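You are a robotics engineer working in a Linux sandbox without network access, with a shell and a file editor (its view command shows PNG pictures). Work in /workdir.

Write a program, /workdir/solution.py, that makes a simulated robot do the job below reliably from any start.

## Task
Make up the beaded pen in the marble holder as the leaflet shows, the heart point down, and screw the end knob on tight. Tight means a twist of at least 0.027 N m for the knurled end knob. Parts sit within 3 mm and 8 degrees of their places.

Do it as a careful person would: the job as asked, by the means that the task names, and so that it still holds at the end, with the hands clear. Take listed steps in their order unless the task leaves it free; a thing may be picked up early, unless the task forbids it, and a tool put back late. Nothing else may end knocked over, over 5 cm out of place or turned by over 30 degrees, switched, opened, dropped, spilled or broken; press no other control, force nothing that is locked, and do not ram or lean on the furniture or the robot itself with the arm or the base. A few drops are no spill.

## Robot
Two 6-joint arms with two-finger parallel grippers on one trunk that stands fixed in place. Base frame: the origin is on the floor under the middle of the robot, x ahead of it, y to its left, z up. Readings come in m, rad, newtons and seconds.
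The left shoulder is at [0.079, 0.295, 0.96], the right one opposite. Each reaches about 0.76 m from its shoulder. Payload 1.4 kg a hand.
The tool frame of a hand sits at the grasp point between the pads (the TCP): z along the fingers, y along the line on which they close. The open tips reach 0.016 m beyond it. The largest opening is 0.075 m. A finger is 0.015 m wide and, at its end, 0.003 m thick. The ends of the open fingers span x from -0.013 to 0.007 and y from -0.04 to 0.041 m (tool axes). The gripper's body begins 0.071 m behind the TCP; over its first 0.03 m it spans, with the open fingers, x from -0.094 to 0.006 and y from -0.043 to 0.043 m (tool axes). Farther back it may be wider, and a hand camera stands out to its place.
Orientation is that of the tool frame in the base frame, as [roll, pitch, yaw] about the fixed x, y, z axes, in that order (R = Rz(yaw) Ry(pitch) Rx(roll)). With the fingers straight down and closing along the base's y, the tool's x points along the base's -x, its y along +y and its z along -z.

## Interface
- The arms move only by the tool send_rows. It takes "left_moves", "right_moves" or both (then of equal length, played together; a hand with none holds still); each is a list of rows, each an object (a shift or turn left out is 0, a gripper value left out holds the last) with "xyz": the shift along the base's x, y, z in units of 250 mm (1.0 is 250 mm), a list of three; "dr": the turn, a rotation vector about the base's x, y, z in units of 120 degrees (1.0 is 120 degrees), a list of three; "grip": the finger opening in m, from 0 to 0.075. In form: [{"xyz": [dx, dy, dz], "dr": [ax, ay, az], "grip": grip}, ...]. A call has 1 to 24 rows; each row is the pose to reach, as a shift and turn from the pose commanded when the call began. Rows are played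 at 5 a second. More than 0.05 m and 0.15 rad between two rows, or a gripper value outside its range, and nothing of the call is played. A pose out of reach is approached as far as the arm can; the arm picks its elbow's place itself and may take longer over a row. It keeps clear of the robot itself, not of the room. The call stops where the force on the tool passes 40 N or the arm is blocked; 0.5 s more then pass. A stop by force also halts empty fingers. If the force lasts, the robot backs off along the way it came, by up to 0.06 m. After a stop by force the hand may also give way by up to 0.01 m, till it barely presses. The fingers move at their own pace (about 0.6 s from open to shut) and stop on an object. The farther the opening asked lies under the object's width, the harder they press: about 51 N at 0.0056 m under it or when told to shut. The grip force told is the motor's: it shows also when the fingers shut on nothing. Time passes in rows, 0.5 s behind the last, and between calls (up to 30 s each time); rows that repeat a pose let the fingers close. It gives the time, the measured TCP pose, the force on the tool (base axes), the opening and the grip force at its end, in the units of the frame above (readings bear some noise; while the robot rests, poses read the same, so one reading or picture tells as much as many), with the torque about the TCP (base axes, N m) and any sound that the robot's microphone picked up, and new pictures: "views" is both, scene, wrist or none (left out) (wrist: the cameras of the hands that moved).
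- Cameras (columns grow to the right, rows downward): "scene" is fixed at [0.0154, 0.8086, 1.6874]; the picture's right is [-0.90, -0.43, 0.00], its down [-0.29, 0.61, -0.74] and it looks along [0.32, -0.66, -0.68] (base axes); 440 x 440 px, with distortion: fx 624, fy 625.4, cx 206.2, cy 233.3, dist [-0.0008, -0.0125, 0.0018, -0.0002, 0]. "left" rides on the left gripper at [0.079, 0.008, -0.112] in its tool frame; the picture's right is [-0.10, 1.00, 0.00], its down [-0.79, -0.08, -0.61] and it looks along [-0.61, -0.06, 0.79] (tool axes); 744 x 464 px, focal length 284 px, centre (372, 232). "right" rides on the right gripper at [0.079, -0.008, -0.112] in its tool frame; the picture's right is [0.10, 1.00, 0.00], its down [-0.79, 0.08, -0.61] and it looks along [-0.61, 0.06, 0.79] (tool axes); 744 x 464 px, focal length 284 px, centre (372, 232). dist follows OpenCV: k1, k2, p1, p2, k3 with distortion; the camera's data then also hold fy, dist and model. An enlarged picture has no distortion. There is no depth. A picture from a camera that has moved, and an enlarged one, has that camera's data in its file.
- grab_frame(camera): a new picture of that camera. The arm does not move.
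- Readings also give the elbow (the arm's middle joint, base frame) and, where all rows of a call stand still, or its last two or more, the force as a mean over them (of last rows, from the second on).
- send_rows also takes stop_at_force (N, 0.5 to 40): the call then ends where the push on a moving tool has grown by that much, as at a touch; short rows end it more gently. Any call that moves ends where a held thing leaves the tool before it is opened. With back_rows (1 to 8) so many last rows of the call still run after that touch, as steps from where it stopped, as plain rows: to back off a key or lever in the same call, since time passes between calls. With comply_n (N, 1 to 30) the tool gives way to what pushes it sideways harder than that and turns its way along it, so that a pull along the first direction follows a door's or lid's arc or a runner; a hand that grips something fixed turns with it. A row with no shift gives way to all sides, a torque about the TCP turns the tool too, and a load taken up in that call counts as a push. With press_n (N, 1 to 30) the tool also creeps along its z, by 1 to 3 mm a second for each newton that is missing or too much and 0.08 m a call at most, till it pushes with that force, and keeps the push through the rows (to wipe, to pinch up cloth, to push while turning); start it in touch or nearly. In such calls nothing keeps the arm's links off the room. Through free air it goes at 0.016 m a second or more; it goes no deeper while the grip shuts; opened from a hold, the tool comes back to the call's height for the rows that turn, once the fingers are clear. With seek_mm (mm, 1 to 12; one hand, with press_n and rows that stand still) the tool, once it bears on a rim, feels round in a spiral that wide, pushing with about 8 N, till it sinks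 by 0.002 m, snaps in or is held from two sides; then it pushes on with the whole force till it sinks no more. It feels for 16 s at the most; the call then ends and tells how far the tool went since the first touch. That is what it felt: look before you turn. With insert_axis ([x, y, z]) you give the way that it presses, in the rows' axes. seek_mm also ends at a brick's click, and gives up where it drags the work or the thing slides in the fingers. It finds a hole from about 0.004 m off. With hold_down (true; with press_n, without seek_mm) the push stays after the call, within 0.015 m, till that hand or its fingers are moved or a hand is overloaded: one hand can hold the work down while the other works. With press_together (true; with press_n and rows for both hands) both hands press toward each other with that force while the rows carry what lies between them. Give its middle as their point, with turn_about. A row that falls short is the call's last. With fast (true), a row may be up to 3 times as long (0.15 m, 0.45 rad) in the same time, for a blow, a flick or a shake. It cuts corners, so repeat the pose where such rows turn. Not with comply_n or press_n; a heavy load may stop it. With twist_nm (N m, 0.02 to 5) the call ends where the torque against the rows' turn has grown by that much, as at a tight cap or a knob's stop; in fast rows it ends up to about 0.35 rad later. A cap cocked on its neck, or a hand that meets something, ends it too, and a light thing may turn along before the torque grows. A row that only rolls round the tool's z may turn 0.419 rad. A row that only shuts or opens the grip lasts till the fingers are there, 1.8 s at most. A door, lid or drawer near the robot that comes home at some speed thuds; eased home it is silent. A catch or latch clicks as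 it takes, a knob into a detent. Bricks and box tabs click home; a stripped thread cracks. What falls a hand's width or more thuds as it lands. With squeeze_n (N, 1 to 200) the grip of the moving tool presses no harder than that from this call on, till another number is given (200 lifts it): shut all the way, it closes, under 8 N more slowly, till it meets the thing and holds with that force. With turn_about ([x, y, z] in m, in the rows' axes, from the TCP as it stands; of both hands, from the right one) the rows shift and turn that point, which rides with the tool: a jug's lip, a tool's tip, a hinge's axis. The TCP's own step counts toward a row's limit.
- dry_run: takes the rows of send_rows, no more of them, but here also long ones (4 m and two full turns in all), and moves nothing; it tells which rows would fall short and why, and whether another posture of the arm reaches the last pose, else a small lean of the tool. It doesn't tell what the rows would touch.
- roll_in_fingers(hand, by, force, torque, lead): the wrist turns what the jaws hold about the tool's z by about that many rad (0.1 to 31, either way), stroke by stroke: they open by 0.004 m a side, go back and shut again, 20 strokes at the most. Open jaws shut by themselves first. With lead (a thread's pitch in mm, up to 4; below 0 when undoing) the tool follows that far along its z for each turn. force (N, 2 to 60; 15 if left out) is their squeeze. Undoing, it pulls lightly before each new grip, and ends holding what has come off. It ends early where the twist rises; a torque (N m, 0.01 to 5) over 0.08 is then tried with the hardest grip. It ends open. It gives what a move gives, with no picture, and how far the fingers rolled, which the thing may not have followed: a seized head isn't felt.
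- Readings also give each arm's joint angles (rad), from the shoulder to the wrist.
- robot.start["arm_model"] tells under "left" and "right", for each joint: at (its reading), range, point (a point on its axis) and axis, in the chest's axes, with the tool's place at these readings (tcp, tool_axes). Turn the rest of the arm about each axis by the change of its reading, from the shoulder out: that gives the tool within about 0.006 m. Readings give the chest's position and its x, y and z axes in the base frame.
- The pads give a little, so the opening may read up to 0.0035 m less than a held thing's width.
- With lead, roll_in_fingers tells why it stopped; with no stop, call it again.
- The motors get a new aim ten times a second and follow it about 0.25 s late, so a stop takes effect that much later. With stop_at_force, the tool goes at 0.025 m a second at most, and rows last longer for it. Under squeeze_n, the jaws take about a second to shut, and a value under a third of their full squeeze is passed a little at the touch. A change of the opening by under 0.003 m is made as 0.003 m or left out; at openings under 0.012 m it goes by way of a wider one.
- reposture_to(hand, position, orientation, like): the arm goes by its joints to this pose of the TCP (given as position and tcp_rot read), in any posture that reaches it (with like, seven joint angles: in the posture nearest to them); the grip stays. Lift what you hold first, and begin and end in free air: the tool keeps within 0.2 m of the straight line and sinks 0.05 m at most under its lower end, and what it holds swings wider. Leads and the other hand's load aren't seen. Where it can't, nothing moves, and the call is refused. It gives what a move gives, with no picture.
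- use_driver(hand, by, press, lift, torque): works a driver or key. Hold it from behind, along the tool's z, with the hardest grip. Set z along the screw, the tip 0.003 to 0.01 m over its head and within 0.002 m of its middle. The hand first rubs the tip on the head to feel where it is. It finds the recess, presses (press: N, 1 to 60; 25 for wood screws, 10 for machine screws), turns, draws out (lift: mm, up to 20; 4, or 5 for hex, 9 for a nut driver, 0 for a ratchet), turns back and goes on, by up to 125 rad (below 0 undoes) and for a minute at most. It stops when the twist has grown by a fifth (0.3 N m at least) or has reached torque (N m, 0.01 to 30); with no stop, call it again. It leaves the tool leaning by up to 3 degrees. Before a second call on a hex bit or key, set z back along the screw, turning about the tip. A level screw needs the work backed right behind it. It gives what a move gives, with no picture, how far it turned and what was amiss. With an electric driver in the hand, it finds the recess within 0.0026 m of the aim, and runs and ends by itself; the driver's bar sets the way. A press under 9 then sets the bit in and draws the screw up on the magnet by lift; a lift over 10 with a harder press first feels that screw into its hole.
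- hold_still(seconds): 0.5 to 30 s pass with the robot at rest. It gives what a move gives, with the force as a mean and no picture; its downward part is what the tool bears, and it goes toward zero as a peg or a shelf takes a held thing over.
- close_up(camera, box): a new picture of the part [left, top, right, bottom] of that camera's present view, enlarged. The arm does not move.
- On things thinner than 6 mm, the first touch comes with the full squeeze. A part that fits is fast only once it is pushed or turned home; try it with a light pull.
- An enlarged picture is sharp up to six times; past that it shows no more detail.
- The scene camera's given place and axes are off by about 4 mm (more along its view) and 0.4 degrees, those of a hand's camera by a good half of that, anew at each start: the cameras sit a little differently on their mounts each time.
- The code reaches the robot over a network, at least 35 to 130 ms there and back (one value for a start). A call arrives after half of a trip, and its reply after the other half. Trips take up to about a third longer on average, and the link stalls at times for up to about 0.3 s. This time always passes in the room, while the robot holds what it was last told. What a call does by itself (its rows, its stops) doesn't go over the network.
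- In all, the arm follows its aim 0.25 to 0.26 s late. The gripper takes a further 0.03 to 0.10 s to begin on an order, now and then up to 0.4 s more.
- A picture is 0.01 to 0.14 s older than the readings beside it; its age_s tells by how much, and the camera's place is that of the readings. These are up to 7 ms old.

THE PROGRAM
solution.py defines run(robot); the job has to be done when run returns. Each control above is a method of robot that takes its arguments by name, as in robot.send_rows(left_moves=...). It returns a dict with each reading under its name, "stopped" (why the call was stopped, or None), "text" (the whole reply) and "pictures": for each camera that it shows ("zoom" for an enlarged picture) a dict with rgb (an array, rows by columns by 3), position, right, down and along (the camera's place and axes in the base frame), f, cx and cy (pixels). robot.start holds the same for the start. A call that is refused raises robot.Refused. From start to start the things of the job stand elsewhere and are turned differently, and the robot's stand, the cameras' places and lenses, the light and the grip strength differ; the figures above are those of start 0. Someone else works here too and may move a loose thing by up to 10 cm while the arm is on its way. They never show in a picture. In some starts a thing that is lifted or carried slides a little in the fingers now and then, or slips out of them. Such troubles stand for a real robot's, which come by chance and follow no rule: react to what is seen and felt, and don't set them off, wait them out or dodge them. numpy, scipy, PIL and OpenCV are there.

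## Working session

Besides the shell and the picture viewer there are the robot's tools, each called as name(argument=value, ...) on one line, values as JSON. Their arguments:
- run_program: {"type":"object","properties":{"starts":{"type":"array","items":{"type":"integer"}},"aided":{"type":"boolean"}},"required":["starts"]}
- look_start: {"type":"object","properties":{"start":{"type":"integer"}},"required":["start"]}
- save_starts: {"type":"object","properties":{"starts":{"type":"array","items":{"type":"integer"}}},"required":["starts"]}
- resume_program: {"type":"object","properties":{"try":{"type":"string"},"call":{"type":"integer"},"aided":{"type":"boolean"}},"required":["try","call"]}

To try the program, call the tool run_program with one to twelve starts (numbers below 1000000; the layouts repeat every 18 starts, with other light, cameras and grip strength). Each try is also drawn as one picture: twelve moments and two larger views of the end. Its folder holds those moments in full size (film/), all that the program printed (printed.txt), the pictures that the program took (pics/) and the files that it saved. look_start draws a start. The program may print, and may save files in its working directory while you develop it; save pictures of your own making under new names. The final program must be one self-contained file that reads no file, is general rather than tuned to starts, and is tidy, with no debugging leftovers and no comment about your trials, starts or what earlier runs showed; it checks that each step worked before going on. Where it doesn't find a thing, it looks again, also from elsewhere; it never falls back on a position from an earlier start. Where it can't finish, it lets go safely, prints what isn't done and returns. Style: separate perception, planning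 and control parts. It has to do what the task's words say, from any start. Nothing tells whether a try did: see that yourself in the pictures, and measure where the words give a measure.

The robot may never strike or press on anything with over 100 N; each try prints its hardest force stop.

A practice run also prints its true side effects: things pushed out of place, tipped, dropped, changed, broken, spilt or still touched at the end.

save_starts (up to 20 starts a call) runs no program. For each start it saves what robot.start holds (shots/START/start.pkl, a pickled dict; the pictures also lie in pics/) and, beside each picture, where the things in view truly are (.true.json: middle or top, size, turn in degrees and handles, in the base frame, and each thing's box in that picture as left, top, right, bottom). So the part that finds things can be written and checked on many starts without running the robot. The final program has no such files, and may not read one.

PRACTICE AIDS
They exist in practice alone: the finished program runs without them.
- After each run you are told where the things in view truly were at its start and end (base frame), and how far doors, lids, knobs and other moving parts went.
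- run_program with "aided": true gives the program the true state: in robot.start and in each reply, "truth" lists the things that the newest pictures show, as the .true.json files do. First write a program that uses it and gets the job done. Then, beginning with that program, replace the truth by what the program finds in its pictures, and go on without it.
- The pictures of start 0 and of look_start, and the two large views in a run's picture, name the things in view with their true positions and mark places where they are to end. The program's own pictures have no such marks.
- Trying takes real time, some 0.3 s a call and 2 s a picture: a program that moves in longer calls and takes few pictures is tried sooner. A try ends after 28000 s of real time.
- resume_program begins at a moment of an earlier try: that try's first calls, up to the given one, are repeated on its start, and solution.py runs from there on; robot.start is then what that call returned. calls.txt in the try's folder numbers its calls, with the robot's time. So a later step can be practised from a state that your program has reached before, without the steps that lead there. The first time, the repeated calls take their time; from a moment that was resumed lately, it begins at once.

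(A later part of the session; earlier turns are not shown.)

View /workdir/runs/023_start3/film.png

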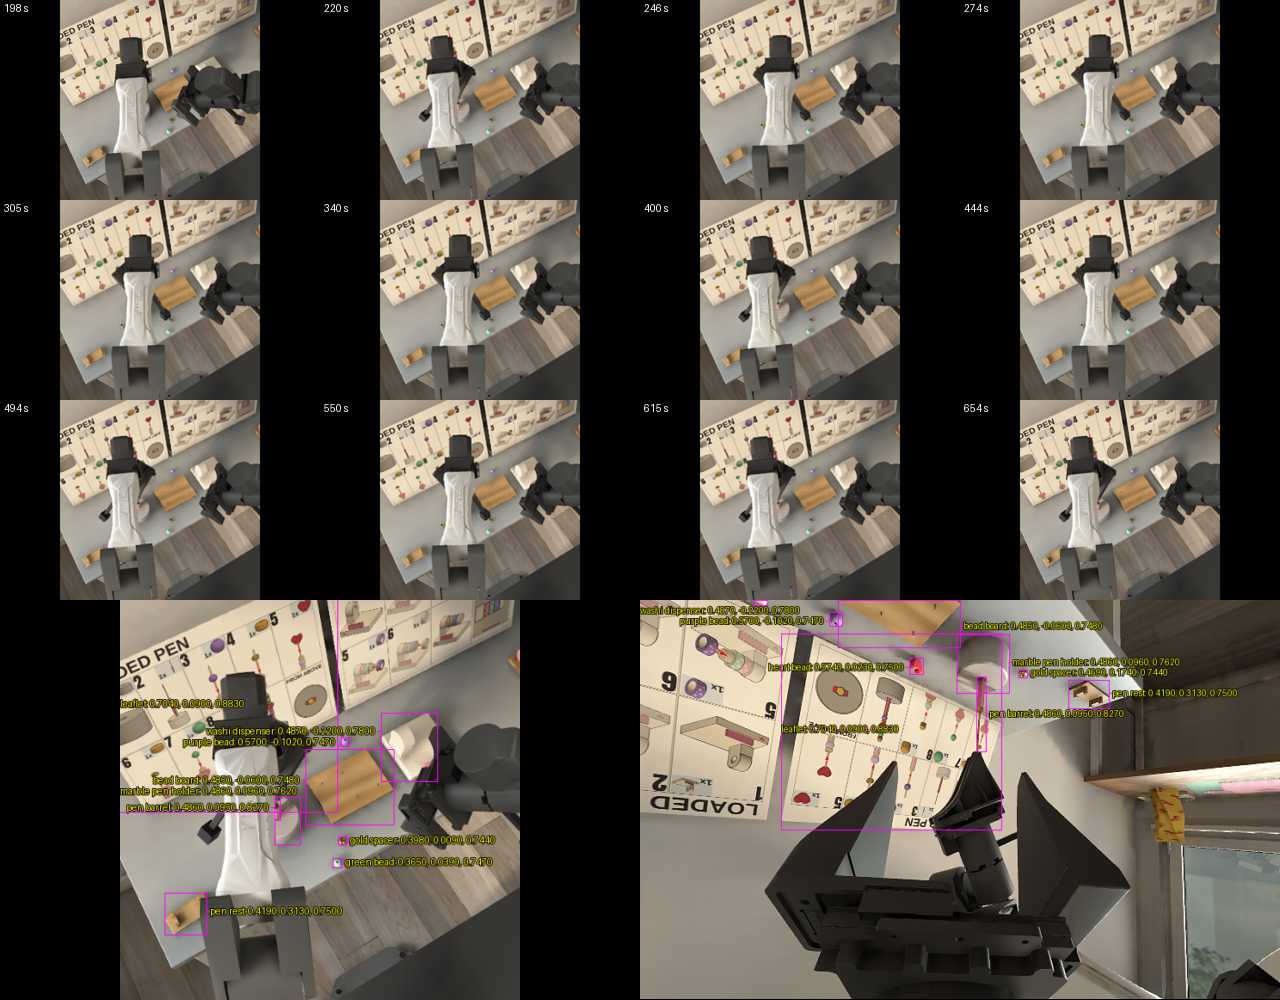

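```bash
cd /workdir; ls -la . src dev; wc -l src/*.py; cat src/00_head.py src/10_geometry.py src/15_shapes.py src/17_obstacles.py
```

```text
.:
total 7008
drwxr-xr-x 10 agent agent    4096 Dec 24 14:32 .
drwxr-xr-x 22 root  root     4096 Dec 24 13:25 ..
drwx------  3 agent agent    4096 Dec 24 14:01 .config
-rw-r--r--  1 agent agent  474206 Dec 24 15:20 a.png
-rw-r--r--  1 agent agent 1582838 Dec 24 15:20 b.png
-rwxr-xr-x  1 agent agent     193 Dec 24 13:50 build.sh
drwxr-xr-x  2 agent agent    4096 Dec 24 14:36 cache
drwxr-xr-x  3 agent agent    4096 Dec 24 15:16 dev
drwxr-xr-x  2 agent agent    4096 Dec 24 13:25 pics
drwxr-xr-x 42 agent agent    4096 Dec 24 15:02 runs
-rw-r--r--  1 agent agent 2465492 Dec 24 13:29 scenes0.png
-rw-r--r--  1 agent agent 2592259 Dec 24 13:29 scenes1.png
drwxr-xr-x 20 agent agent    4096 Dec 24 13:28 shots
-rw-r--r--  1 agent agent    1314 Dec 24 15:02 solution.py
drwxr-xr-x  2 agent agent    4096 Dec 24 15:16 src
drwxr-xr-x  3 agent agent    4096 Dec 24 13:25 start0
-rw-r--r--  1 agent agent     938 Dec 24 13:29 tab.py

dev:
total 188
drwxr-xr-x  3 agent agent  4096 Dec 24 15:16 .
drwxr-xr-x 10 agent agent  4096 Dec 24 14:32 ..
drwxr-xr-x  2 agent agent  4096 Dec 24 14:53 __pycache__
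-rw-r--r--  1 agent agent   698 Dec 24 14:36 c1.py
-rw-r--r--  1 agent agent  2001 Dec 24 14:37 c2.py
-rw-r--r--  1 agent agent  1174 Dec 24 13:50 data.py
-rw-r--r--  1 agent agent  2174 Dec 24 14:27 exp1.py
-rw-r--r--  1 agent agent   936 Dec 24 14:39 f1.py
-rw-r--r--  1 agent agent  1892 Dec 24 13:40 fit.py
-rw-r--r--  1 agent agent   760 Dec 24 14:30 grid.py
-rw-r--r--  1 agent agent  2180 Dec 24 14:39 harness.py
-rw-r--r--  1 agent agent  1593 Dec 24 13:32 kin.py
-rw-r--r--  1 agent agent  1679 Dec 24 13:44 lag.py
-rw-r--r--  1 agent agent 47901 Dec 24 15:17 lib.py
-rw-r--r--  1 agent agent   720 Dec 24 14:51 m1.py
-rw-r--r--  1 agent agent   849 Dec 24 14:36 mkcal.py
-rw-r--r--  1 agent agent  1110 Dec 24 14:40 o1.py
-rw-r--r--  1 agent agent   900 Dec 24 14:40 o2.py
-rw-r--r--  1 agent agent   453 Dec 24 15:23 q.py
-rw-r--r--  1 agent agent  1532 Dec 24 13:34 rb.py
-rw-r--r--  1 agent agent  1147 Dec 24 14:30 rect.py
-rw-r--r--  1 agent agent   959 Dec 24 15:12 s1.py
-rw-r--r--  1 agent agent  2073 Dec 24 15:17 s2.py
-rw-r--r--  1 agent agent  5043 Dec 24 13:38 sfm.py
-rw-r--r--  1 agent agent   131 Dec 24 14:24 sheet.py
-rw-r--r--  1 agent agent  1008 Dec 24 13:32 t1.py
-rw-r--r--  1 agent agent   815 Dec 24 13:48 t2.py
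-rw-r--r--  1 agent agent  1205 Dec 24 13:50 t3.py
-rw-r--r--  1 agent agent   287 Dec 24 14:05 t4.py
-rw-r--r--  1 agent agent  1483 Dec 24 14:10 t5.py
-rw-r--r--  1 agent agent  1028 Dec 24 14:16 t6.py
-rw-r--r--  1 agent agent  1201 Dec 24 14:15 t7.py
-rw-r--r--  1 agent agent  3291 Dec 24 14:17 t8.py
-rw-r--r--  1 agent agent  1499 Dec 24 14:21 t9.py
-rw-r--r--  1 agent agent  3690 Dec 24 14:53 xp.py

src:
total 72
drwxr-xr-x  2 agent agent  4096 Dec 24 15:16 .
drwxr-xr-x 10 agent agent  4096 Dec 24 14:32 ..
-rw-r--r--  1 agent agent   249 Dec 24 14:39 00_head.py
-rw-r--r--  1 agent agent  5174 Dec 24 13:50 10_geometry.py
-rw-r--r--  1 agent agent  3683 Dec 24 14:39 15_shapes.py
-rw-r--r--  1 agent agent  1712 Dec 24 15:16 17_obstacles.py
-rw-r--r--  1 agent agent  9381 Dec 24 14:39 20_calib.py
-rw-r--r--  1 agent agent  8883 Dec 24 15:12 30_fit.py
-rw-r--r--  1 agent agent 11572 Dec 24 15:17 32_survey.py
-rw-r--r--  1 agent agent  7233 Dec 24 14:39 50_control.py
   10 src/00_head.py
  129 src/10_geometry.py
   77 src/15_shapes.py
   44 src/17_obstacles.py
  190 src/20_calib.py
  163 src/30_fit.py
  229 src/32_survey.py
  153 src/50_control.py
  995 total
"""Make up the beaded pen in the marble holder."""

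import itertools
from dataclasses import dataclass, field

import cv2
import numpy as np
from scipy import ndimage
from scipy.spatial import ConvexHull
from scipy.spatial.transform import Rotation
# =============================================================================
# Geometry
# =============================================================================

UP = np.array([0.0, 0.0, 1.0])
MOVING_JOINTS = [0, 1, 3, 4, 5, 6]      # the readings list a seventh joint that is fixed


def unit(v):
    v = np.asarray(v, float)
    return v / np.maximum(np.linalg.norm(v, axis=-1, keepdims=True), 1e-12)


def norm(v):
    return np.linalg.norm(v, axis=-1)


def rot(vector):
    """Rotation matrix (or matrices) of a rotation vector."""
    return Rotation.from_rotvec(vector).as_matrix()


def rotvec(matrix):
    return Rotation.from_matrix(matrix).as_rotvec()


def wrap(angle, period=2 * np.pi):
    return (angle + period / 2) % period - period / 2


def heading(v):
    return np.arctan2(v[..., 1], v[..., 0])


def level(angle):
    """Horizontal unit vector with that heading."""
    return np.stack([np.cos(angle), np.sin(angle), np.zeros_like(angle)], axis=-1)


def angle_between(a, b):
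    return np.arccos(np.clip(np.sum(unit(a) * unit(b), axis=-1), -1, 1))


def turn_onto(a, b):
    """The smallest rotation that takes direction a to direction b."""
    axis = np.cross(a, b)
    if norm(axis) < 1e-9:
        axis = frame_around(a)[:, 0]
    return rot(unit(axis) * angle_between(a, b))


def frame_around(axis):
    """A right-handed frame whose third column is the axis."""
    z = unit(axis)
    x = unit(np.cross([0.0, 1.0, 0.0] if abs(z[1]) < 0.9 else [1.0, 0.0, 0.0], z))
    return np.column_stack([x, np.cross(z, x), z])


def tool_rotation(yaw, tilt, side=0.0):
    """Fingers down with the camera behind, then tipped forward by tilt and headed along yaw.

    side leans the hand about its forward direction, so that the jaws no longer close level.
    """
    return rot(yaw * UP) @ rot([side, 0, 0]) @ rot([0, -tilt, 0]) @ np.diag([-1.0, 1.0, -1.0])


def nearest_point(origins, directions):
    """The point that lies closest to all the given rays."""
    across = np.eye(3) - directions[:, :, None] * directions[:, None, :]
    return np.linalg.solve(across.sum(0) + 1e-12 * np.eye(3), np.einsum("nij,nj->i", across, origins))


class Chain:
    """Kinematics of one arm; every method takes a batch of joint vectors."""

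    def __init__(self, start, side):
        model = start["arm_model"][side]
        origin, axes = np.array(start["chest position"]), np.array(start["chest axes"])
        self.rest = np.array(model["at"])[MOVING_JOINTS]
        self.limits = np.array(model["range"])[MOVING_JOINTS]
        self.points = np.array(model["point"])[MOVING_JOINTS] @ axes + origin
        self.axes = unit(np.array(model["axis"])[MOVING_JOINTS] @ axes)
        self.tcp = np.array(model["tcp"]) @ axes + origin
        self.tool = rot(rotvec((np.array(model["tool_axes"]) @ axes).T))
        self.cross = np.cross(np.eye(3), self.axes[:, None, :])

    def forward(self, q):
        """TCP, tool rotation, joint points and joint axes."""
        turn = (np.asarray(q) - self.rest)[..., None, None]
        turns = np.eye(3) + np.sin(turn) * self.cross + (1 - np.cos(turn)) * (self.cross @ self.cross)
        R = np.broadcast_to(np.eye(3), turn.shape[:-3] + (3, 3))
        shift = np.zeros(turn.shape[:-3] + (3,))
        points, axes = [], []
        for j in range(6):
            points.append(R @ self.points[j] + shift)
            axes.append(R @ self.axes[j])
            R = R @ turns[..., j, :, :]
            shift = points[-1] - R @ self.points[j]
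        return R @ self.tcp + shift, R @ self.tool, np.stack(points, -2), np.stack(axes, -2)

    def pose(self, q):
        return self.forward(q)[:2]

    def jacobian(self, q):
        """TCP, tool rotation, and how the joints shift and turn the tool."""
        p, R, points, axes = self.forward(q)
        columns = np.concatenate([np.cross(axes, p[..., None, :] - points), axes], -1)
        return p, R, np.swapaxes(columns, -1, -2)

    def inverse(self, p, R, seed=None):
        """Joints for tool poses with the elbow up, and whether each pose is reached."""
        p = np.asarray(p, float)
        if seed is None:
            seed = np.zeros(p.shape[:-1] + (6,)) + [0.0, 0.5, 1.5, 0.7, np.pi / 2, 0.0]
            swing = heading(p - self.points[0]) - heading(self.points[3] - self.points[0])
            seed[..., 0] = self.rest[0] + swing * self.axes[0, 2]
        q = np.array(np.broadcast_to(seed, p.shape[:-1] + (6,)))
        for _ in range(30):
            at, turned, jacobian = self.jacobian(q)
            error = np.concatenate([p - at, 0.3 * rotvec(R @ np.swapaxes(turned, -1, -2))], -1)
            if np.abs(error).max() < 1e-6:
                break
            jacobian[..., 3:, :] *= 0.3
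            transposed = np.swapaxes(jacobian, -1, -2)
            damping = (1e-8 + 0.02 * np.sum(error ** 2, -1))[..., None, None] * np.eye(6)
            step = np.linalg.solve(transposed @ jacobian + damping, transposed @ error[..., None])[..., 0]
            step /= np.maximum(1.0, np.abs(step).max(-1, keepdims=True) / 0.5)
            q = np.clip(q + step, self.limits[:, 0] - 0.2, self.limits[:, 1] + 0.2)
        return q, norm(error) < 1e-4
# =============================================================================
# The parts and the hand
# =============================================================================


def turned_solid(profile, sides=48):
    """Points on a solid of revolution about z, from (radius, z) pairs in mm."""
    ring = level(np.arange(sides) * 2 * np.pi / sides)
    return np.vstack([radius * ring + z * UP for radius, z in profile]) / 1000


def dome(radius, base, rise, angles):
    return [(radius * np.cos(a), base + rise * np.sin(a)) for a in np.radians(angles)]


def heart_lobe(sign):
    """One convex half of the heart, whose faces look along y."""
    rim = np.array([(0, -10), (4.5, -10), (9.3, -5.0), (12.3, -0.5), (13, 3.5), (12.3, 6.8), (9.8, 9.3),
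                    (6.3, 10), (2.8, 8.9), (0, 6.3)])
    face = rim + (rim[:, :1] > 0) * unit((5, 1) - rim) * 1.0
    return np.array([(sign * x, side * y, z) for outline, y in ((rim, 4.3), (face, 5.5))
                     for x, z in outline for side in (1, -1)]) / 1000


@dataclass(frozen=True, eq=False)
class Kind:
    """A sort of part. Its frame has z along the bore, pointing up in the finished pen."""

    name: str
    pieces: tuple           # convex pieces of its outline, as (colour, points)
    height: float
    width: float            # between the pads
    squeeze: float          # N
    grip_height: float = 0.0
    reversible: bool = False

    @property
    def colour(self):
        return self.pieces[0][0]

    @property
    def points(self):
        return np.vstack([points for _, points in self.pieces])


BALL = turned_solid(dome(8, 0, 8, np.linspace(-61, 61, 15)))
PURPLE = Kind("purple bead", (("purple", BALL),), 0.014, 0.016, 3, reversible=True)
GREEN = Kind("green bead", (("green", BALL),), 0.014, 0.016, 3, reversible=True)
SPACER = Kind("gold spacer", (("gold", turned_solid([(3.3, -4), (6.85, -2.3), (6.85, 2.3), (3.3, 4)])),),
              0.008, 0.014, 8, reversible=True)
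HEART = Kind("heart bead", (("red", heart_lobe(1)), ("red", heart_lobe(-1))), 0.020, 0.011, 4)
KNOB = Kind("end knob", (("gold", turned_solid([(6.3, -8), (6.9, -7.4)] + dome(6.9, 1.5, 6.5, range(0, 90, 11)))),),
            0.016, 0.014, 8, grip_height=-0.003)
BARREL = Kind("pen barrel", (("pink", turned_solid([(4.6, -64), (5.77, -62), (5.77, 6)], 6)[:, [1, 0, 2]]),
                             ("gold", turned_solid([(0.6, -79), (4.0, -64)], 24)),
                             ("gold", turned_solid([(5.5, 6), (5.5, 10)], 24)),
                             ("gold", turned_solid([(1.3, 10), (1.3, 78.4), (0.7, 79)], 16))),
              0.158, 0.0115, 25, grip_height=-0.025)
BEADS = (PURPLE, SPACER, HEART, SPACER, GREEN)      # from the collar up, as the leaflet shows them

COLLAR_TOP, ROD_TOP = 0.010, 0.079                  # in the barrel's frame
HOLDER_RADIUS, HOLDER_HEIGHT, SOCKET_DEPTH = 0.040, 0.044, 0.036


def hand_pieces(opening):
    """The fingers and the body of a hand, as convex point sets in its tool frame."""
    def slab(stations):
        return np.array([(x, y, z) for z, back, front, inner, outer in stations
                         for x in (back, front) for y in (inner, outer)]) / 1000

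    tip, knee = (17, -5, 7, 0, 3), (-3, -23, 7, 0, 7)
    neck, heel = (-33, -50, 7, 0, 22), [(-50, -94, 7, 0, 28), (-62, -94, 7, 0, 28)]
    finger = [slab([tip, knee]), slab([knee, neck]), slab([neck] + heel)]
    fingers = [(piece + [0, opening / 2, 0]) * [1, side, 1] for side in (1, -1) for piece in finger]
    rail = slab([(-60, -94, 7, -46, 46), (-88, -94, 7, -46, 46)])
    motor = turned_solid([(31, -88), (31, -200)], 8) + [-0.044, 0, 0]
    return fingers + [rail, motor]
@dataclass
class Block:
    """An upright obstacle over a convex footprint, given by its corners and a rounding radius."""

    corners: np.ndarray
    radius: float
    top: float

    def gap(self, points):
        """Distance of each point from the block; below zero inside."""
        corners = np.atleast_2d(self.corners)[:, :2]
        sides = np.roll(corners, -1, 0) - corners
        offsets = points[..., None, :2] - corners
        shares = np.clip(np.sum(offsets * sides, -1) / np.maximum(np.sum(sides ** 2, -1), 1e-12), 0, 1)
        aside = norm(offsets - shares[..., None] * sides).min(-1)
        if len(corners) > 2:
            turns = sides[:, 0] * offsets[..., 1] - sides[:, 1] * offsets[..., 0]
            aside = np.where((turns > 0).all(-1) | (turns < 0).all(-1), -aside, aside)
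        aside, above = aside - self.radius, points[..., 2] - self.top
        return np.where((aside > 0) & (above > 0), np.hypot(aside, above), np.maximum(aside, above))


@dataclass
class Wall:
    """A leaning sheet and all that is behind it."""

    middle: np.ndarray
    normal: np.ndarray
    half_width: float

    def gap(self, points):
        offsets = points - self.middle
        beside = np.abs(offsets @ unit(np.cross(self.normal, UP))) - self.half_width
        return np.maximum(offsets @ self.normal, beside)


def box_points(length, width, bottom, top):
    return np.array([(x * length / 2, y * width / 2, z)
                     for z in (bottom, top) for x, y in ((1, 1), (-1, 1), (-1, -1), (1, -1))])


BOARD = box_points(0.136, 0.100, 0.0, 0.010)
BOARD_PEGS = np.array([(x, y, 0.017) for x in (-0.046, 0.0, 0.046) for y in (-0.028, 0.028)])
REST_HEIGHT, DISPENSER_HEIGHT = 0.020, 0.082
```

```bash
cd /workdir; cat src/20_calib.py src/30_fit.py
```

```text
# =============================================================================
# Perception: cameras and self-calibration
# =============================================================================


class ArmModel:
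    """Where an arm and its camera truly are, given the joint readings."""

    MASSES = np.array([0.0, 0.0, 1.1, 0.95, 0.4, 0.7])          # kg, lumped at the joints
    SOFTNESS = np.array([0.0, 0.5, 0.0, 7.5, 6.5, 0.0]) * 1e-3  # rad per N m behind the motors

    def __init__(self, start, side):
        self.side = side
        self.chain = Chain(start, side)
        picture = start["pictures"][side]
        axes = rot(rotvec(np.array([picture["right"], picture["down"], picture["along"]]).T))
        self.mount_place = self.chain.tool.T @ (picture["position"] - self.chain.tcp)
        self.mount_axes = self.chain.tool.T @ axes
        self.lens = (picture["f"], np.array([picture["cx"], picture["cy"]]))
        self.picture_size = np.array(picture["rgb"].shape[1::-1])
        self.offsets = np.zeros(6)
        self.shift = np.zeros(3)
        self.white = np.zeros(2)        # the chroma of grey in this camera

    def errors(self, joints):
        """How far the joints stand from their readings: fixed offsets, and sag under the arm's weight."""
        _, R, points, axes = self.chain.forward(joints)
        centres = points.copy()
        centres[..., 5, :] += 0.04 * R[..., 2]
        levers = np.triu(np.tile(self.MASSES, (6, 1)))
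        moments = levers @ centres - levers.sum(1)[:, None] * points
        return self.offsets + self.SOFTNESS * np.sum(axes * np.cross(moments, -9.8 * UP), -1)

    def forward(self, joints):
        p, R, points, axes = self.chain.forward(joints + self.errors(joints))
        return p + self.shift, R, points + self.shift, axes

    def pose(self, joints):
        return self.forward(joints)[:2]

    def joints_for(self, p, R, seed=None):
        """Readings at which the tool truly has this pose, and whether they can be reached."""
        q, reached = self.chain.inverse(p - self.shift, R, None if seed is None else seed + self.offsets)
        q = q - self.errors(q - self.offsets)
        limits = self.chain.limits
        return q, reached & np.all((q > limits[:, 0] + 0.03) & (q < limits[:, 1] - 0.03), -1)

    def camera(self, p, R):
        return p + R @ self.mount_place, R @ self.mount_axes


class View:
    """A picture of a hand camera. Pixel centres lie at half-integer coordinates."""

    def __init__(self, model, joints, opening, picture=None, other_hand=None):
        self.model, self.joints, self.opening, self.other_hand = model, np.array(joints), opening, other_hand
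        if picture is None:
            self.rgb, (self.f, self.centre), self.size = None, model.lens, model.picture_size
        else:
            self.rgb, self.f = picture["rgb"], picture["f"]
            self.centre = np.array([picture["cx"], picture["cy"]])
            self.size = np.array(self.rgb.shape[1::-1])
        self.update()

    def update(self):
        self.tcp, self.tool = self.model.pose(self.joints)
        self.place, self.axes = self.model.camera(self.tcp, self.tool)
        self.hands = [(self.tcp, self.tool, self.opening)] + ([self.other_hand] if self.other_hand else [])
        self.cache = {}

    def depth(self, points):
        return (np.asarray(points) - self.place) @ self.axes[:, 2]

    def project(self, points):
        local = (np.asarray(points) - self.place) @ self.axes
        return local[..., :2] / np.maximum(local[..., 2:], 1e-3) * self.f + self.centre

    def ray(self, pixels):
        flat = (np.asarray(pixels) - self.centre) / self.f
        return unit(np.concatenate([flat, np.ones_like(flat[..., :1])], -1) @ self.axes.T)

    def at_height(self, pixels, z):
        rays = self.ray(pixels)
        return self.place + rays * (z - self.place[2]) / np.minimum(rays[..., 2:], -1e-3)

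    def inside(self, pixels, margin=0):
        return np.all((pixels >= margin) & (pixels < self.size - margin), -1)

    def sample(self, image, pixels):
        """Interpolated values of an image at an array (rows by columns) of pixel coordinates."""
        grid = (np.asarray(pixels) - 0.5).astype(np.float32)
        return cv2.remap(image, grid, None, cv2.INTER_LINEAR, borderMode=cv2.BORDER_REPLICATE)


def match_features(views):
    """Pixel pairs that show the same point, as (first view, second view, pixels, pixels)."""
    sift = cv2.SIFT_create(nfeatures=1200, contrastThreshold=0.02)
    found = []
    for view in views:
        points, descriptors = sift.detectAndCompute(cv2.cvtColor(view.rgb, cv2.COLOR_RGB2GRAY), None)
        found.append((np.array([k.pt for k in points]) + 0.25, descriptors))
    matches = []
    for i, j in itertools.combinations(range(len(views)), 2):
        if min(len(found[i][0]), len(found[j][0])) < 12:
            continue
        ours, theirs = found[i][1], found[j][1]
        distances = np.sum(ours ** 2, 1)[:, None] + np.sum(theirs ** 2, 1) - 2 * ours @ theirs.T
        best_two = np.partition(distances, 1, axis=1)[:, :2]
        first, second = found[i][0], found[j][0][distances.argmin(1)]
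        moved = norm(first - second) > 6                # the gripper stands still in its own camera
        keep = moved & (best_two[:, 0] < 0.5 * best_two[:, 1])
        if keep.sum() < 15:
            continue
        first, second = first[keep], second[keep]
        _, inliers = cv2.findFundamentalMat(first, second, cv2.FM_RANSAC, 1.5, 0.99, 300)
        if inliers is not None and inliers.sum() >= 14:
            keep = inliers.ravel() > 0
            matches.append((i, j, first[keep], second[keep]))
    return matches


def view_twists(view):
    """World twists (shift, turn) of a camera for a change of each joint, of its mount and of the arm's place."""
    _, R, points, axes = view.model.forward(view.joints)
    joints = np.hstack([np.cross(points, axes), axes])
    shifts = np.hstack([R.T, np.zeros((3, 3))])
    turns = np.hstack([np.cross(view.place, R.T), R.T])
    return np.vstack([joints, shifts, turns, np.eye(3, 6)]).T


def ray_miss(place_a, rays_a, place_b, rays_b):
    """The angle by which paired rays of two cameras fail to meet."""
    base = place_b - place_a
    across_a, across_b = np.cross(base, rays_a), np.cross(base, rays_b)
    return np.sum(across_a * rays_b, -1) / np.sqrt(np.sum(across_a ** 2 + across_b ** 2, -1) + 1e-6)


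def calibrate(models, views, matches):
    """Fit each arm's joint offsets, place and camera mount so that matched rays meet.

    Each view also gets a small joint error of its own. Returns the median miss in pixels.
    """
    arm_spread = np.r_[0.003, 0.02, 0.02, [0.07] * 3, [0.002] * 3, [0.004] * 3, 0.02, 0.005, 0.005]
    spread = np.r_[np.tile(arm_spread, len(models)), np.full(6 * len(views), 0.0009)]
    per_arm = len(arm_spread)
    own = per_arm * len(models)
    columns = [np.r_[per_arm * models.index(v.model) + np.arange(per_arm), own + 6 * i + np.arange(6)]
               for i, v in enumerate(views)]
    mounts = [(m.mount_place, m.mount_axes) for m in models]
    readings = [v.joints for v in views]
    nudge = 1e-6
    shifts, turns = nudge * np.eye(7, 3, -1), rot(nudge * np.eye(7, 3, -4))
    x = np.zeros(len(spread))
    for scale in (30, 20, 12, 8, 5, 3, 2, 1.5, 1, 0.7, 0.5, 0.5, 0.4, 0.4, 0.4, 0.4):
        twists = [np.hstack([t, t[:, :6]]) for t in map(view_twists, views)]
        normal, gradient, misses = np.diag(spread ** -2.0), x / spread ** 2, []
        for i, j, first, second in matches:
            a, b = views[i], views[j]
            nudged = a.f * ray_miss((turns @ a.place + shifts)[:, None], a.ray(first) @ turns.transpose(0, 2, 1),
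                                    b.place, b.ray(second))
            miss, slope = nudged[0], (nudged[1:] - nudged[0]) / nudge
            weight = 1 / (1 + (miss / scale) ** 2) / max(scale, 1.0) ** 2
            relative = np.zeros((6, len(x)))
            relative[:, columns[i]] += twists[i]
            relative[:, columns[j]] -= twists[j]
            normal += relative.T @ ((slope * weight) @ slope.T) @ relative
            gradient += relative.T @ (slope @ (miss * weight))
            misses.append(np.abs(miss))
        x -= np.linalg.solve(normal, gradient)
        for k, (model, (place, axes)) in enumerate(zip(models, mounts)):
            model.offsets, shift, turn, model.shift = np.split(x[per_arm * k:per_arm * (k + 1)].copy(), [6, 9, 12])
            model.mount_place, model.mount_axes = place + shift, rot(turn) @ axes
        for i, view in enumerate(views):
            view.joints = readings[i] + x[own + 6 * i:own + 6 * i + 6]
            view.update()
    return float(np.median(np.concatenate(misses)))


def triangulate_features(views, matches):
    """The places of those matched features whose rays meet at a useful angle."""
    cloud = [np.zeros((0, 3))]
    for i, j, first, second in matches:
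        a, b = views[i], views[j]
        d1, d2, base = a.ray(first), b.ray(second), b.place - a.place
        across = np.cross(d1, d2)
        sine = np.maximum(norm(across), 1e-6)
        along = np.sum(np.cross(base, d2) * across, 1) / sine ** 2
        good = (sine > 0.15) & (np.abs(across @ base) / sine < 0.001) & (along > 0.1)
        cloud.append(a.place + d1[good] * along[good, None])
    return np.vstack(cloud)
# =============================================================================
# Perception: fitting a part's outline
# =============================================================================

CHROMAS = {"purple": (0.20, -0.38), "green": (-0.36, 0.22), "red": (1.0, -0.22), "pink": (0.45, -0.15),
           "wood": (0.25, 0.40)}


def chroma(rgb):
    """Log ratios red to green and green to blue, which shading leaves alone."""
    logs = np.log(np.asarray(rgb, np.float32) + 10)
    return logs[..., :2] - logs[..., 1:]


def likeness(view, colour):
    """For each pixel, from 0 to 1, how much it has the colour."""
    if colour not in view.cache:
        warm, yellow = np.moveaxis(chroma(view.rgb) - view.model.white, -1, 0)
        if colour == "gold":
            value = (yellow - 0.33 - 1.5 * np.maximum(np.abs(warm - 0.22) - 0.15, 0)) / 0.35
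        else:
            x, y = np.array(CHROMAS[colour]) / np.sum(np.square(CHROMAS[colour]))
            along, across = x * warm + y * yellow, np.abs(x * yellow - y * warm)
            value = (along - 1.2 * np.maximum(across - 0.15, 0) - 0.2) / 0.5
            if colour == "pink":
                value = np.minimum(value, (2.0 - along) / 0.4)
        view.cache[colour] = np.clip(value, 0, 1).astype(np.float32)
    return view.cache[colour]


def hidden(view, points, solids):
    """Whether one of the convex solids, given by their face planes, lies between the camera and each point."""
    covered = np.zeros(len(points), bool)
    for planes in solids:
        start = planes[:, :3] @ view.place + planes[:, 3]
        rate = (points - view.place) @ planes[:, :3].T
        crossing = -start / np.where(np.abs(rate) < 1e-9, 1e-9, rate)
        enters = np.where(rate < 0, crossing, 0).max(1)
        leaves = np.where(rate >= 0, crossing, 1).min(1)
        covered |= np.maximum(enters, 0) < np.minimum(leaves, 1)
    return covered


def hand_solids(view):
    """Face planes of the hands as they stood when the picture was taken, a little enlarged."""
    if "hands" not in view.cache:
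        view.cache["hands"] = [ConvexHull(p + piece @ R.T).equations - [0, 0, 0, margin]
                               for (p, R, opening), margin in zip(view.hands, (0.0007, 0.0015))
                               for piece in hand_pieces(opening)]
    return view.cache["hands"]


def outline(view, pieces, p, R):
    """Samples along the visible outline of each piece: colour, points, pixels and outward normals."""
    placed = [p + points @ R.T for _, points in pieces]
    rims = []
    for points in placed:
        pixels = view.project(points)
        order = cv2.convexHull(pixels.astype(np.float32), returnPoints=False).ravel()
        sides = np.roll(pixels[order], -1, 0) - pixels[order]
        rims.append((points[order], pixels[order], sides, unit(sides[:, ::-1] * [1, -1])))
    samples = []
    for k, ((colour, _), (corners, pixels, sides, normals)) in enumerate(zip(pieces, rims)):
        ends = np.r_[0, np.cumsum(norm(sides))]
        count = int(np.clip(ends[-1] / 4, 24, 500))
        at = (np.arange(count) + 0.5) / count * ends[-1]
        side = np.clip(np.searchsorted(ends, at) - 1, 0, len(sides) - 1)
        share = ((at - ends[side]) / np.maximum(np.diff(ends)[side], 1e-9))[:, None]
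        points = corners[side] + share * (np.roll(corners, -1, 0) - corners)[side]
        seen = view.project(points)
        keep = view.inside(seen, 3) & (view.depth(points) > 0.03)
        for other, (_, other_pixels, _, other_normals) in enumerate(rims):
            if other != k:
                keep &= (seen @ other_normals.T - np.sum(other_pixels * other_normals, 1)).max(1) > 1.0
        keep[keep] = ~hidden(view, points[keep], hand_solids(view))
        if keep.any():
            samples.append((colour, points[keep], seen[keep], normals[side][keep]))
    return samples


def find_steps(view, image, pixels, normals, reach, window):
    """Along each normal: how far off the image falls most clearly, and by how much. Lengths are in pixels."""
    step = max(0.5, min(reach, window) / 6)
    half, span = int(np.ceil(reach / step)), max(2, int(round(window / step)))
    offsets = (np.arange(-half - span, half + span) + 0.5) * step
    values = view.sample(image, pixels[:, None] + offsets[:, None] * normals[:, None])
    sums = np.hstack([np.zeros((len(values), 1)), np.cumsum(values, 1)])
    falls = (2 * sums[:, span:-span] - sums[:, :-2 * span] - sums[:, 2 * span:]) / span
    places = np.arange(-half, half + 1) * step
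    best = np.clip(np.argmax(falls * (1 - 0.4 * (places / places[-1]) ** 2), 1), 1, 2 * half - 1)
    before, peak, after = (falls[np.arange(len(falls)), best + k] for k in (-1, 0, 1))
    between = np.clip(0.5 * (after - before) / np.maximum(2 * peak - before - after, 1e-3), -1, 1)
    return places[best] + between * step, peak


def best_shift(view, pieces, p, R, reach):
    """The displacement in pixels, within about reach metres, at which the outline finds most of its colour edge."""
    scale = view.f / max(view.depth(p), 0.05)
    steps = np.arange(-reach, reach + 1e-6, 0.0005) * scale
    shifts = np.stack(np.meshgrid(steps, steps), -1).reshape(-1, 1, 2)
    scores, count = np.zeros(len(shifts)), 0
    for colour, _, pixels, normals in outline(view, pieces, p, R):
        image = cv2.GaussianBlur(likeness(view, colour), None, 0.0003 * scale)
        every = max(1, len(pixels) // 40)
        inner, outer = (view.sample(image, shifts + (pixels + side * 0.0006 * scale * normals)[::every])
                        for side in (-1, 1))
        scores += every * np.clip(inner - 2 * outer, -0.2, 0.5).sum(1)
        count += len(pixels)
    return shifts[np.argmax(scores - 0.04 * count * (norm(shifts[:, 0]) / steps[-1]) ** 2), 0]


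@dataclass
class Fit:
    p: np.ndarray
    R: np.ndarray
    support: float          # share of the visible outline that the pictures bear out
    supports: list          # the same for each picture
    shifts: np.ndarray      # pixels by which each picture is found to be displaced
    doubt: np.ndarray       # covariance of shift and turn


def spread_about(axes, shift, turn):
    """Information matrix of a pose that is known to these shifts and turns along the given axes."""
    weights = [axes @ np.diag(np.broadcast_to(spread, 3) ** -2.0) @ axes.T for spread in (shift, turn)]
    return np.block([[weights[0], np.zeros((3, 3))], [np.zeros((3, 3)), weights[1]]])


def fit_outline(pieces, views, p, R, prior, reach=0.006, slack=0.001):
    """Move a guessed pose till the part's outline lies on its colour edges in all the pictures.

    prior is the guess's information matrix; each picture may be displaced by about slack.
    """
    guess_p, guess_R = p, R
    scales = np.array([view.f / max(view.depth(p), 0.05) for view in views])
    shifts = np.array([best_shift(view, pieces, p, R, reach) for view in views])
    stiffness = np.repeat(np.broadcast_to(slack, len(views)) * scales, 2) ** -2.0
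    for search in (0.002, 0.002, 0.0016, 0.0012, 0.001, 0.0008, 0.0008):
        normal = np.diag(np.r_[np.zeros(6), stiffness])
        normal[:6, :6] = prior
        pull = -normal @ np.r_[p - guess_p, rotvec(R @ guess_R.T), shifts.ravel()]
        agreeing, seen = np.zeros(len(views)), np.zeros(len(views))
        for k, (view, scale) in enumerate(zip(views, scales)):
            for colour, points, pixels, normals in outline(view, pieces, p, R):
                misses, falls = find_steps(view, likeness(view, colour), pixels + shifts[k], normals,
                                           max(search * scale, 2.5), max(0.0008 * scale, 1.5))
                local = (points - view.place) @ view.axes
                along = np.column_stack([normals, -np.sum(normals * local[:, :2], 1) / local[:, 2]])
                along = along @ view.axes.T * view.f / local[:, 2:]
                slopes = np.zeros((len(points), len(pull)))
                slopes[:, :6] = np.hstack([along, np.cross(points - p, along)])
                slopes[:, 6 + 2 * k:8 + 2 * k] = normals
                tolerance = max(0.3 * search * scale, 1.0)
                weights = np.clip((falls - 0.15) / 0.4, 0, 1) / (1 + (misses / tolerance) ** 2) ** 2
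                weights /= 5 * max(0.00015 * scale, 0.8) ** 2
                normal += (slopes.T * weights) @ slopes
                pull += slopes.T @ (weights * misses)
                agreeing[k] += np.sum((falls > 0.25) & (np.abs(misses) < max(0.0005 * scale, 1.3)))
                seen[k] += len(points)
        change = np.linalg.solve(normal, pull)
        p, R, shifts = p + change[:3], rot(change[3:6]) @ R, shifts + change[6:].reshape(-1, 2)
    supports = agreeing / np.maximum(seen, 12)
    support = float(np.average(supports, weights=np.minimum(seen, 30) + 1e-6))
    return Fit(p, R, support, list(supports), shifts, np.linalg.inv(normal)[:6, :6])
```

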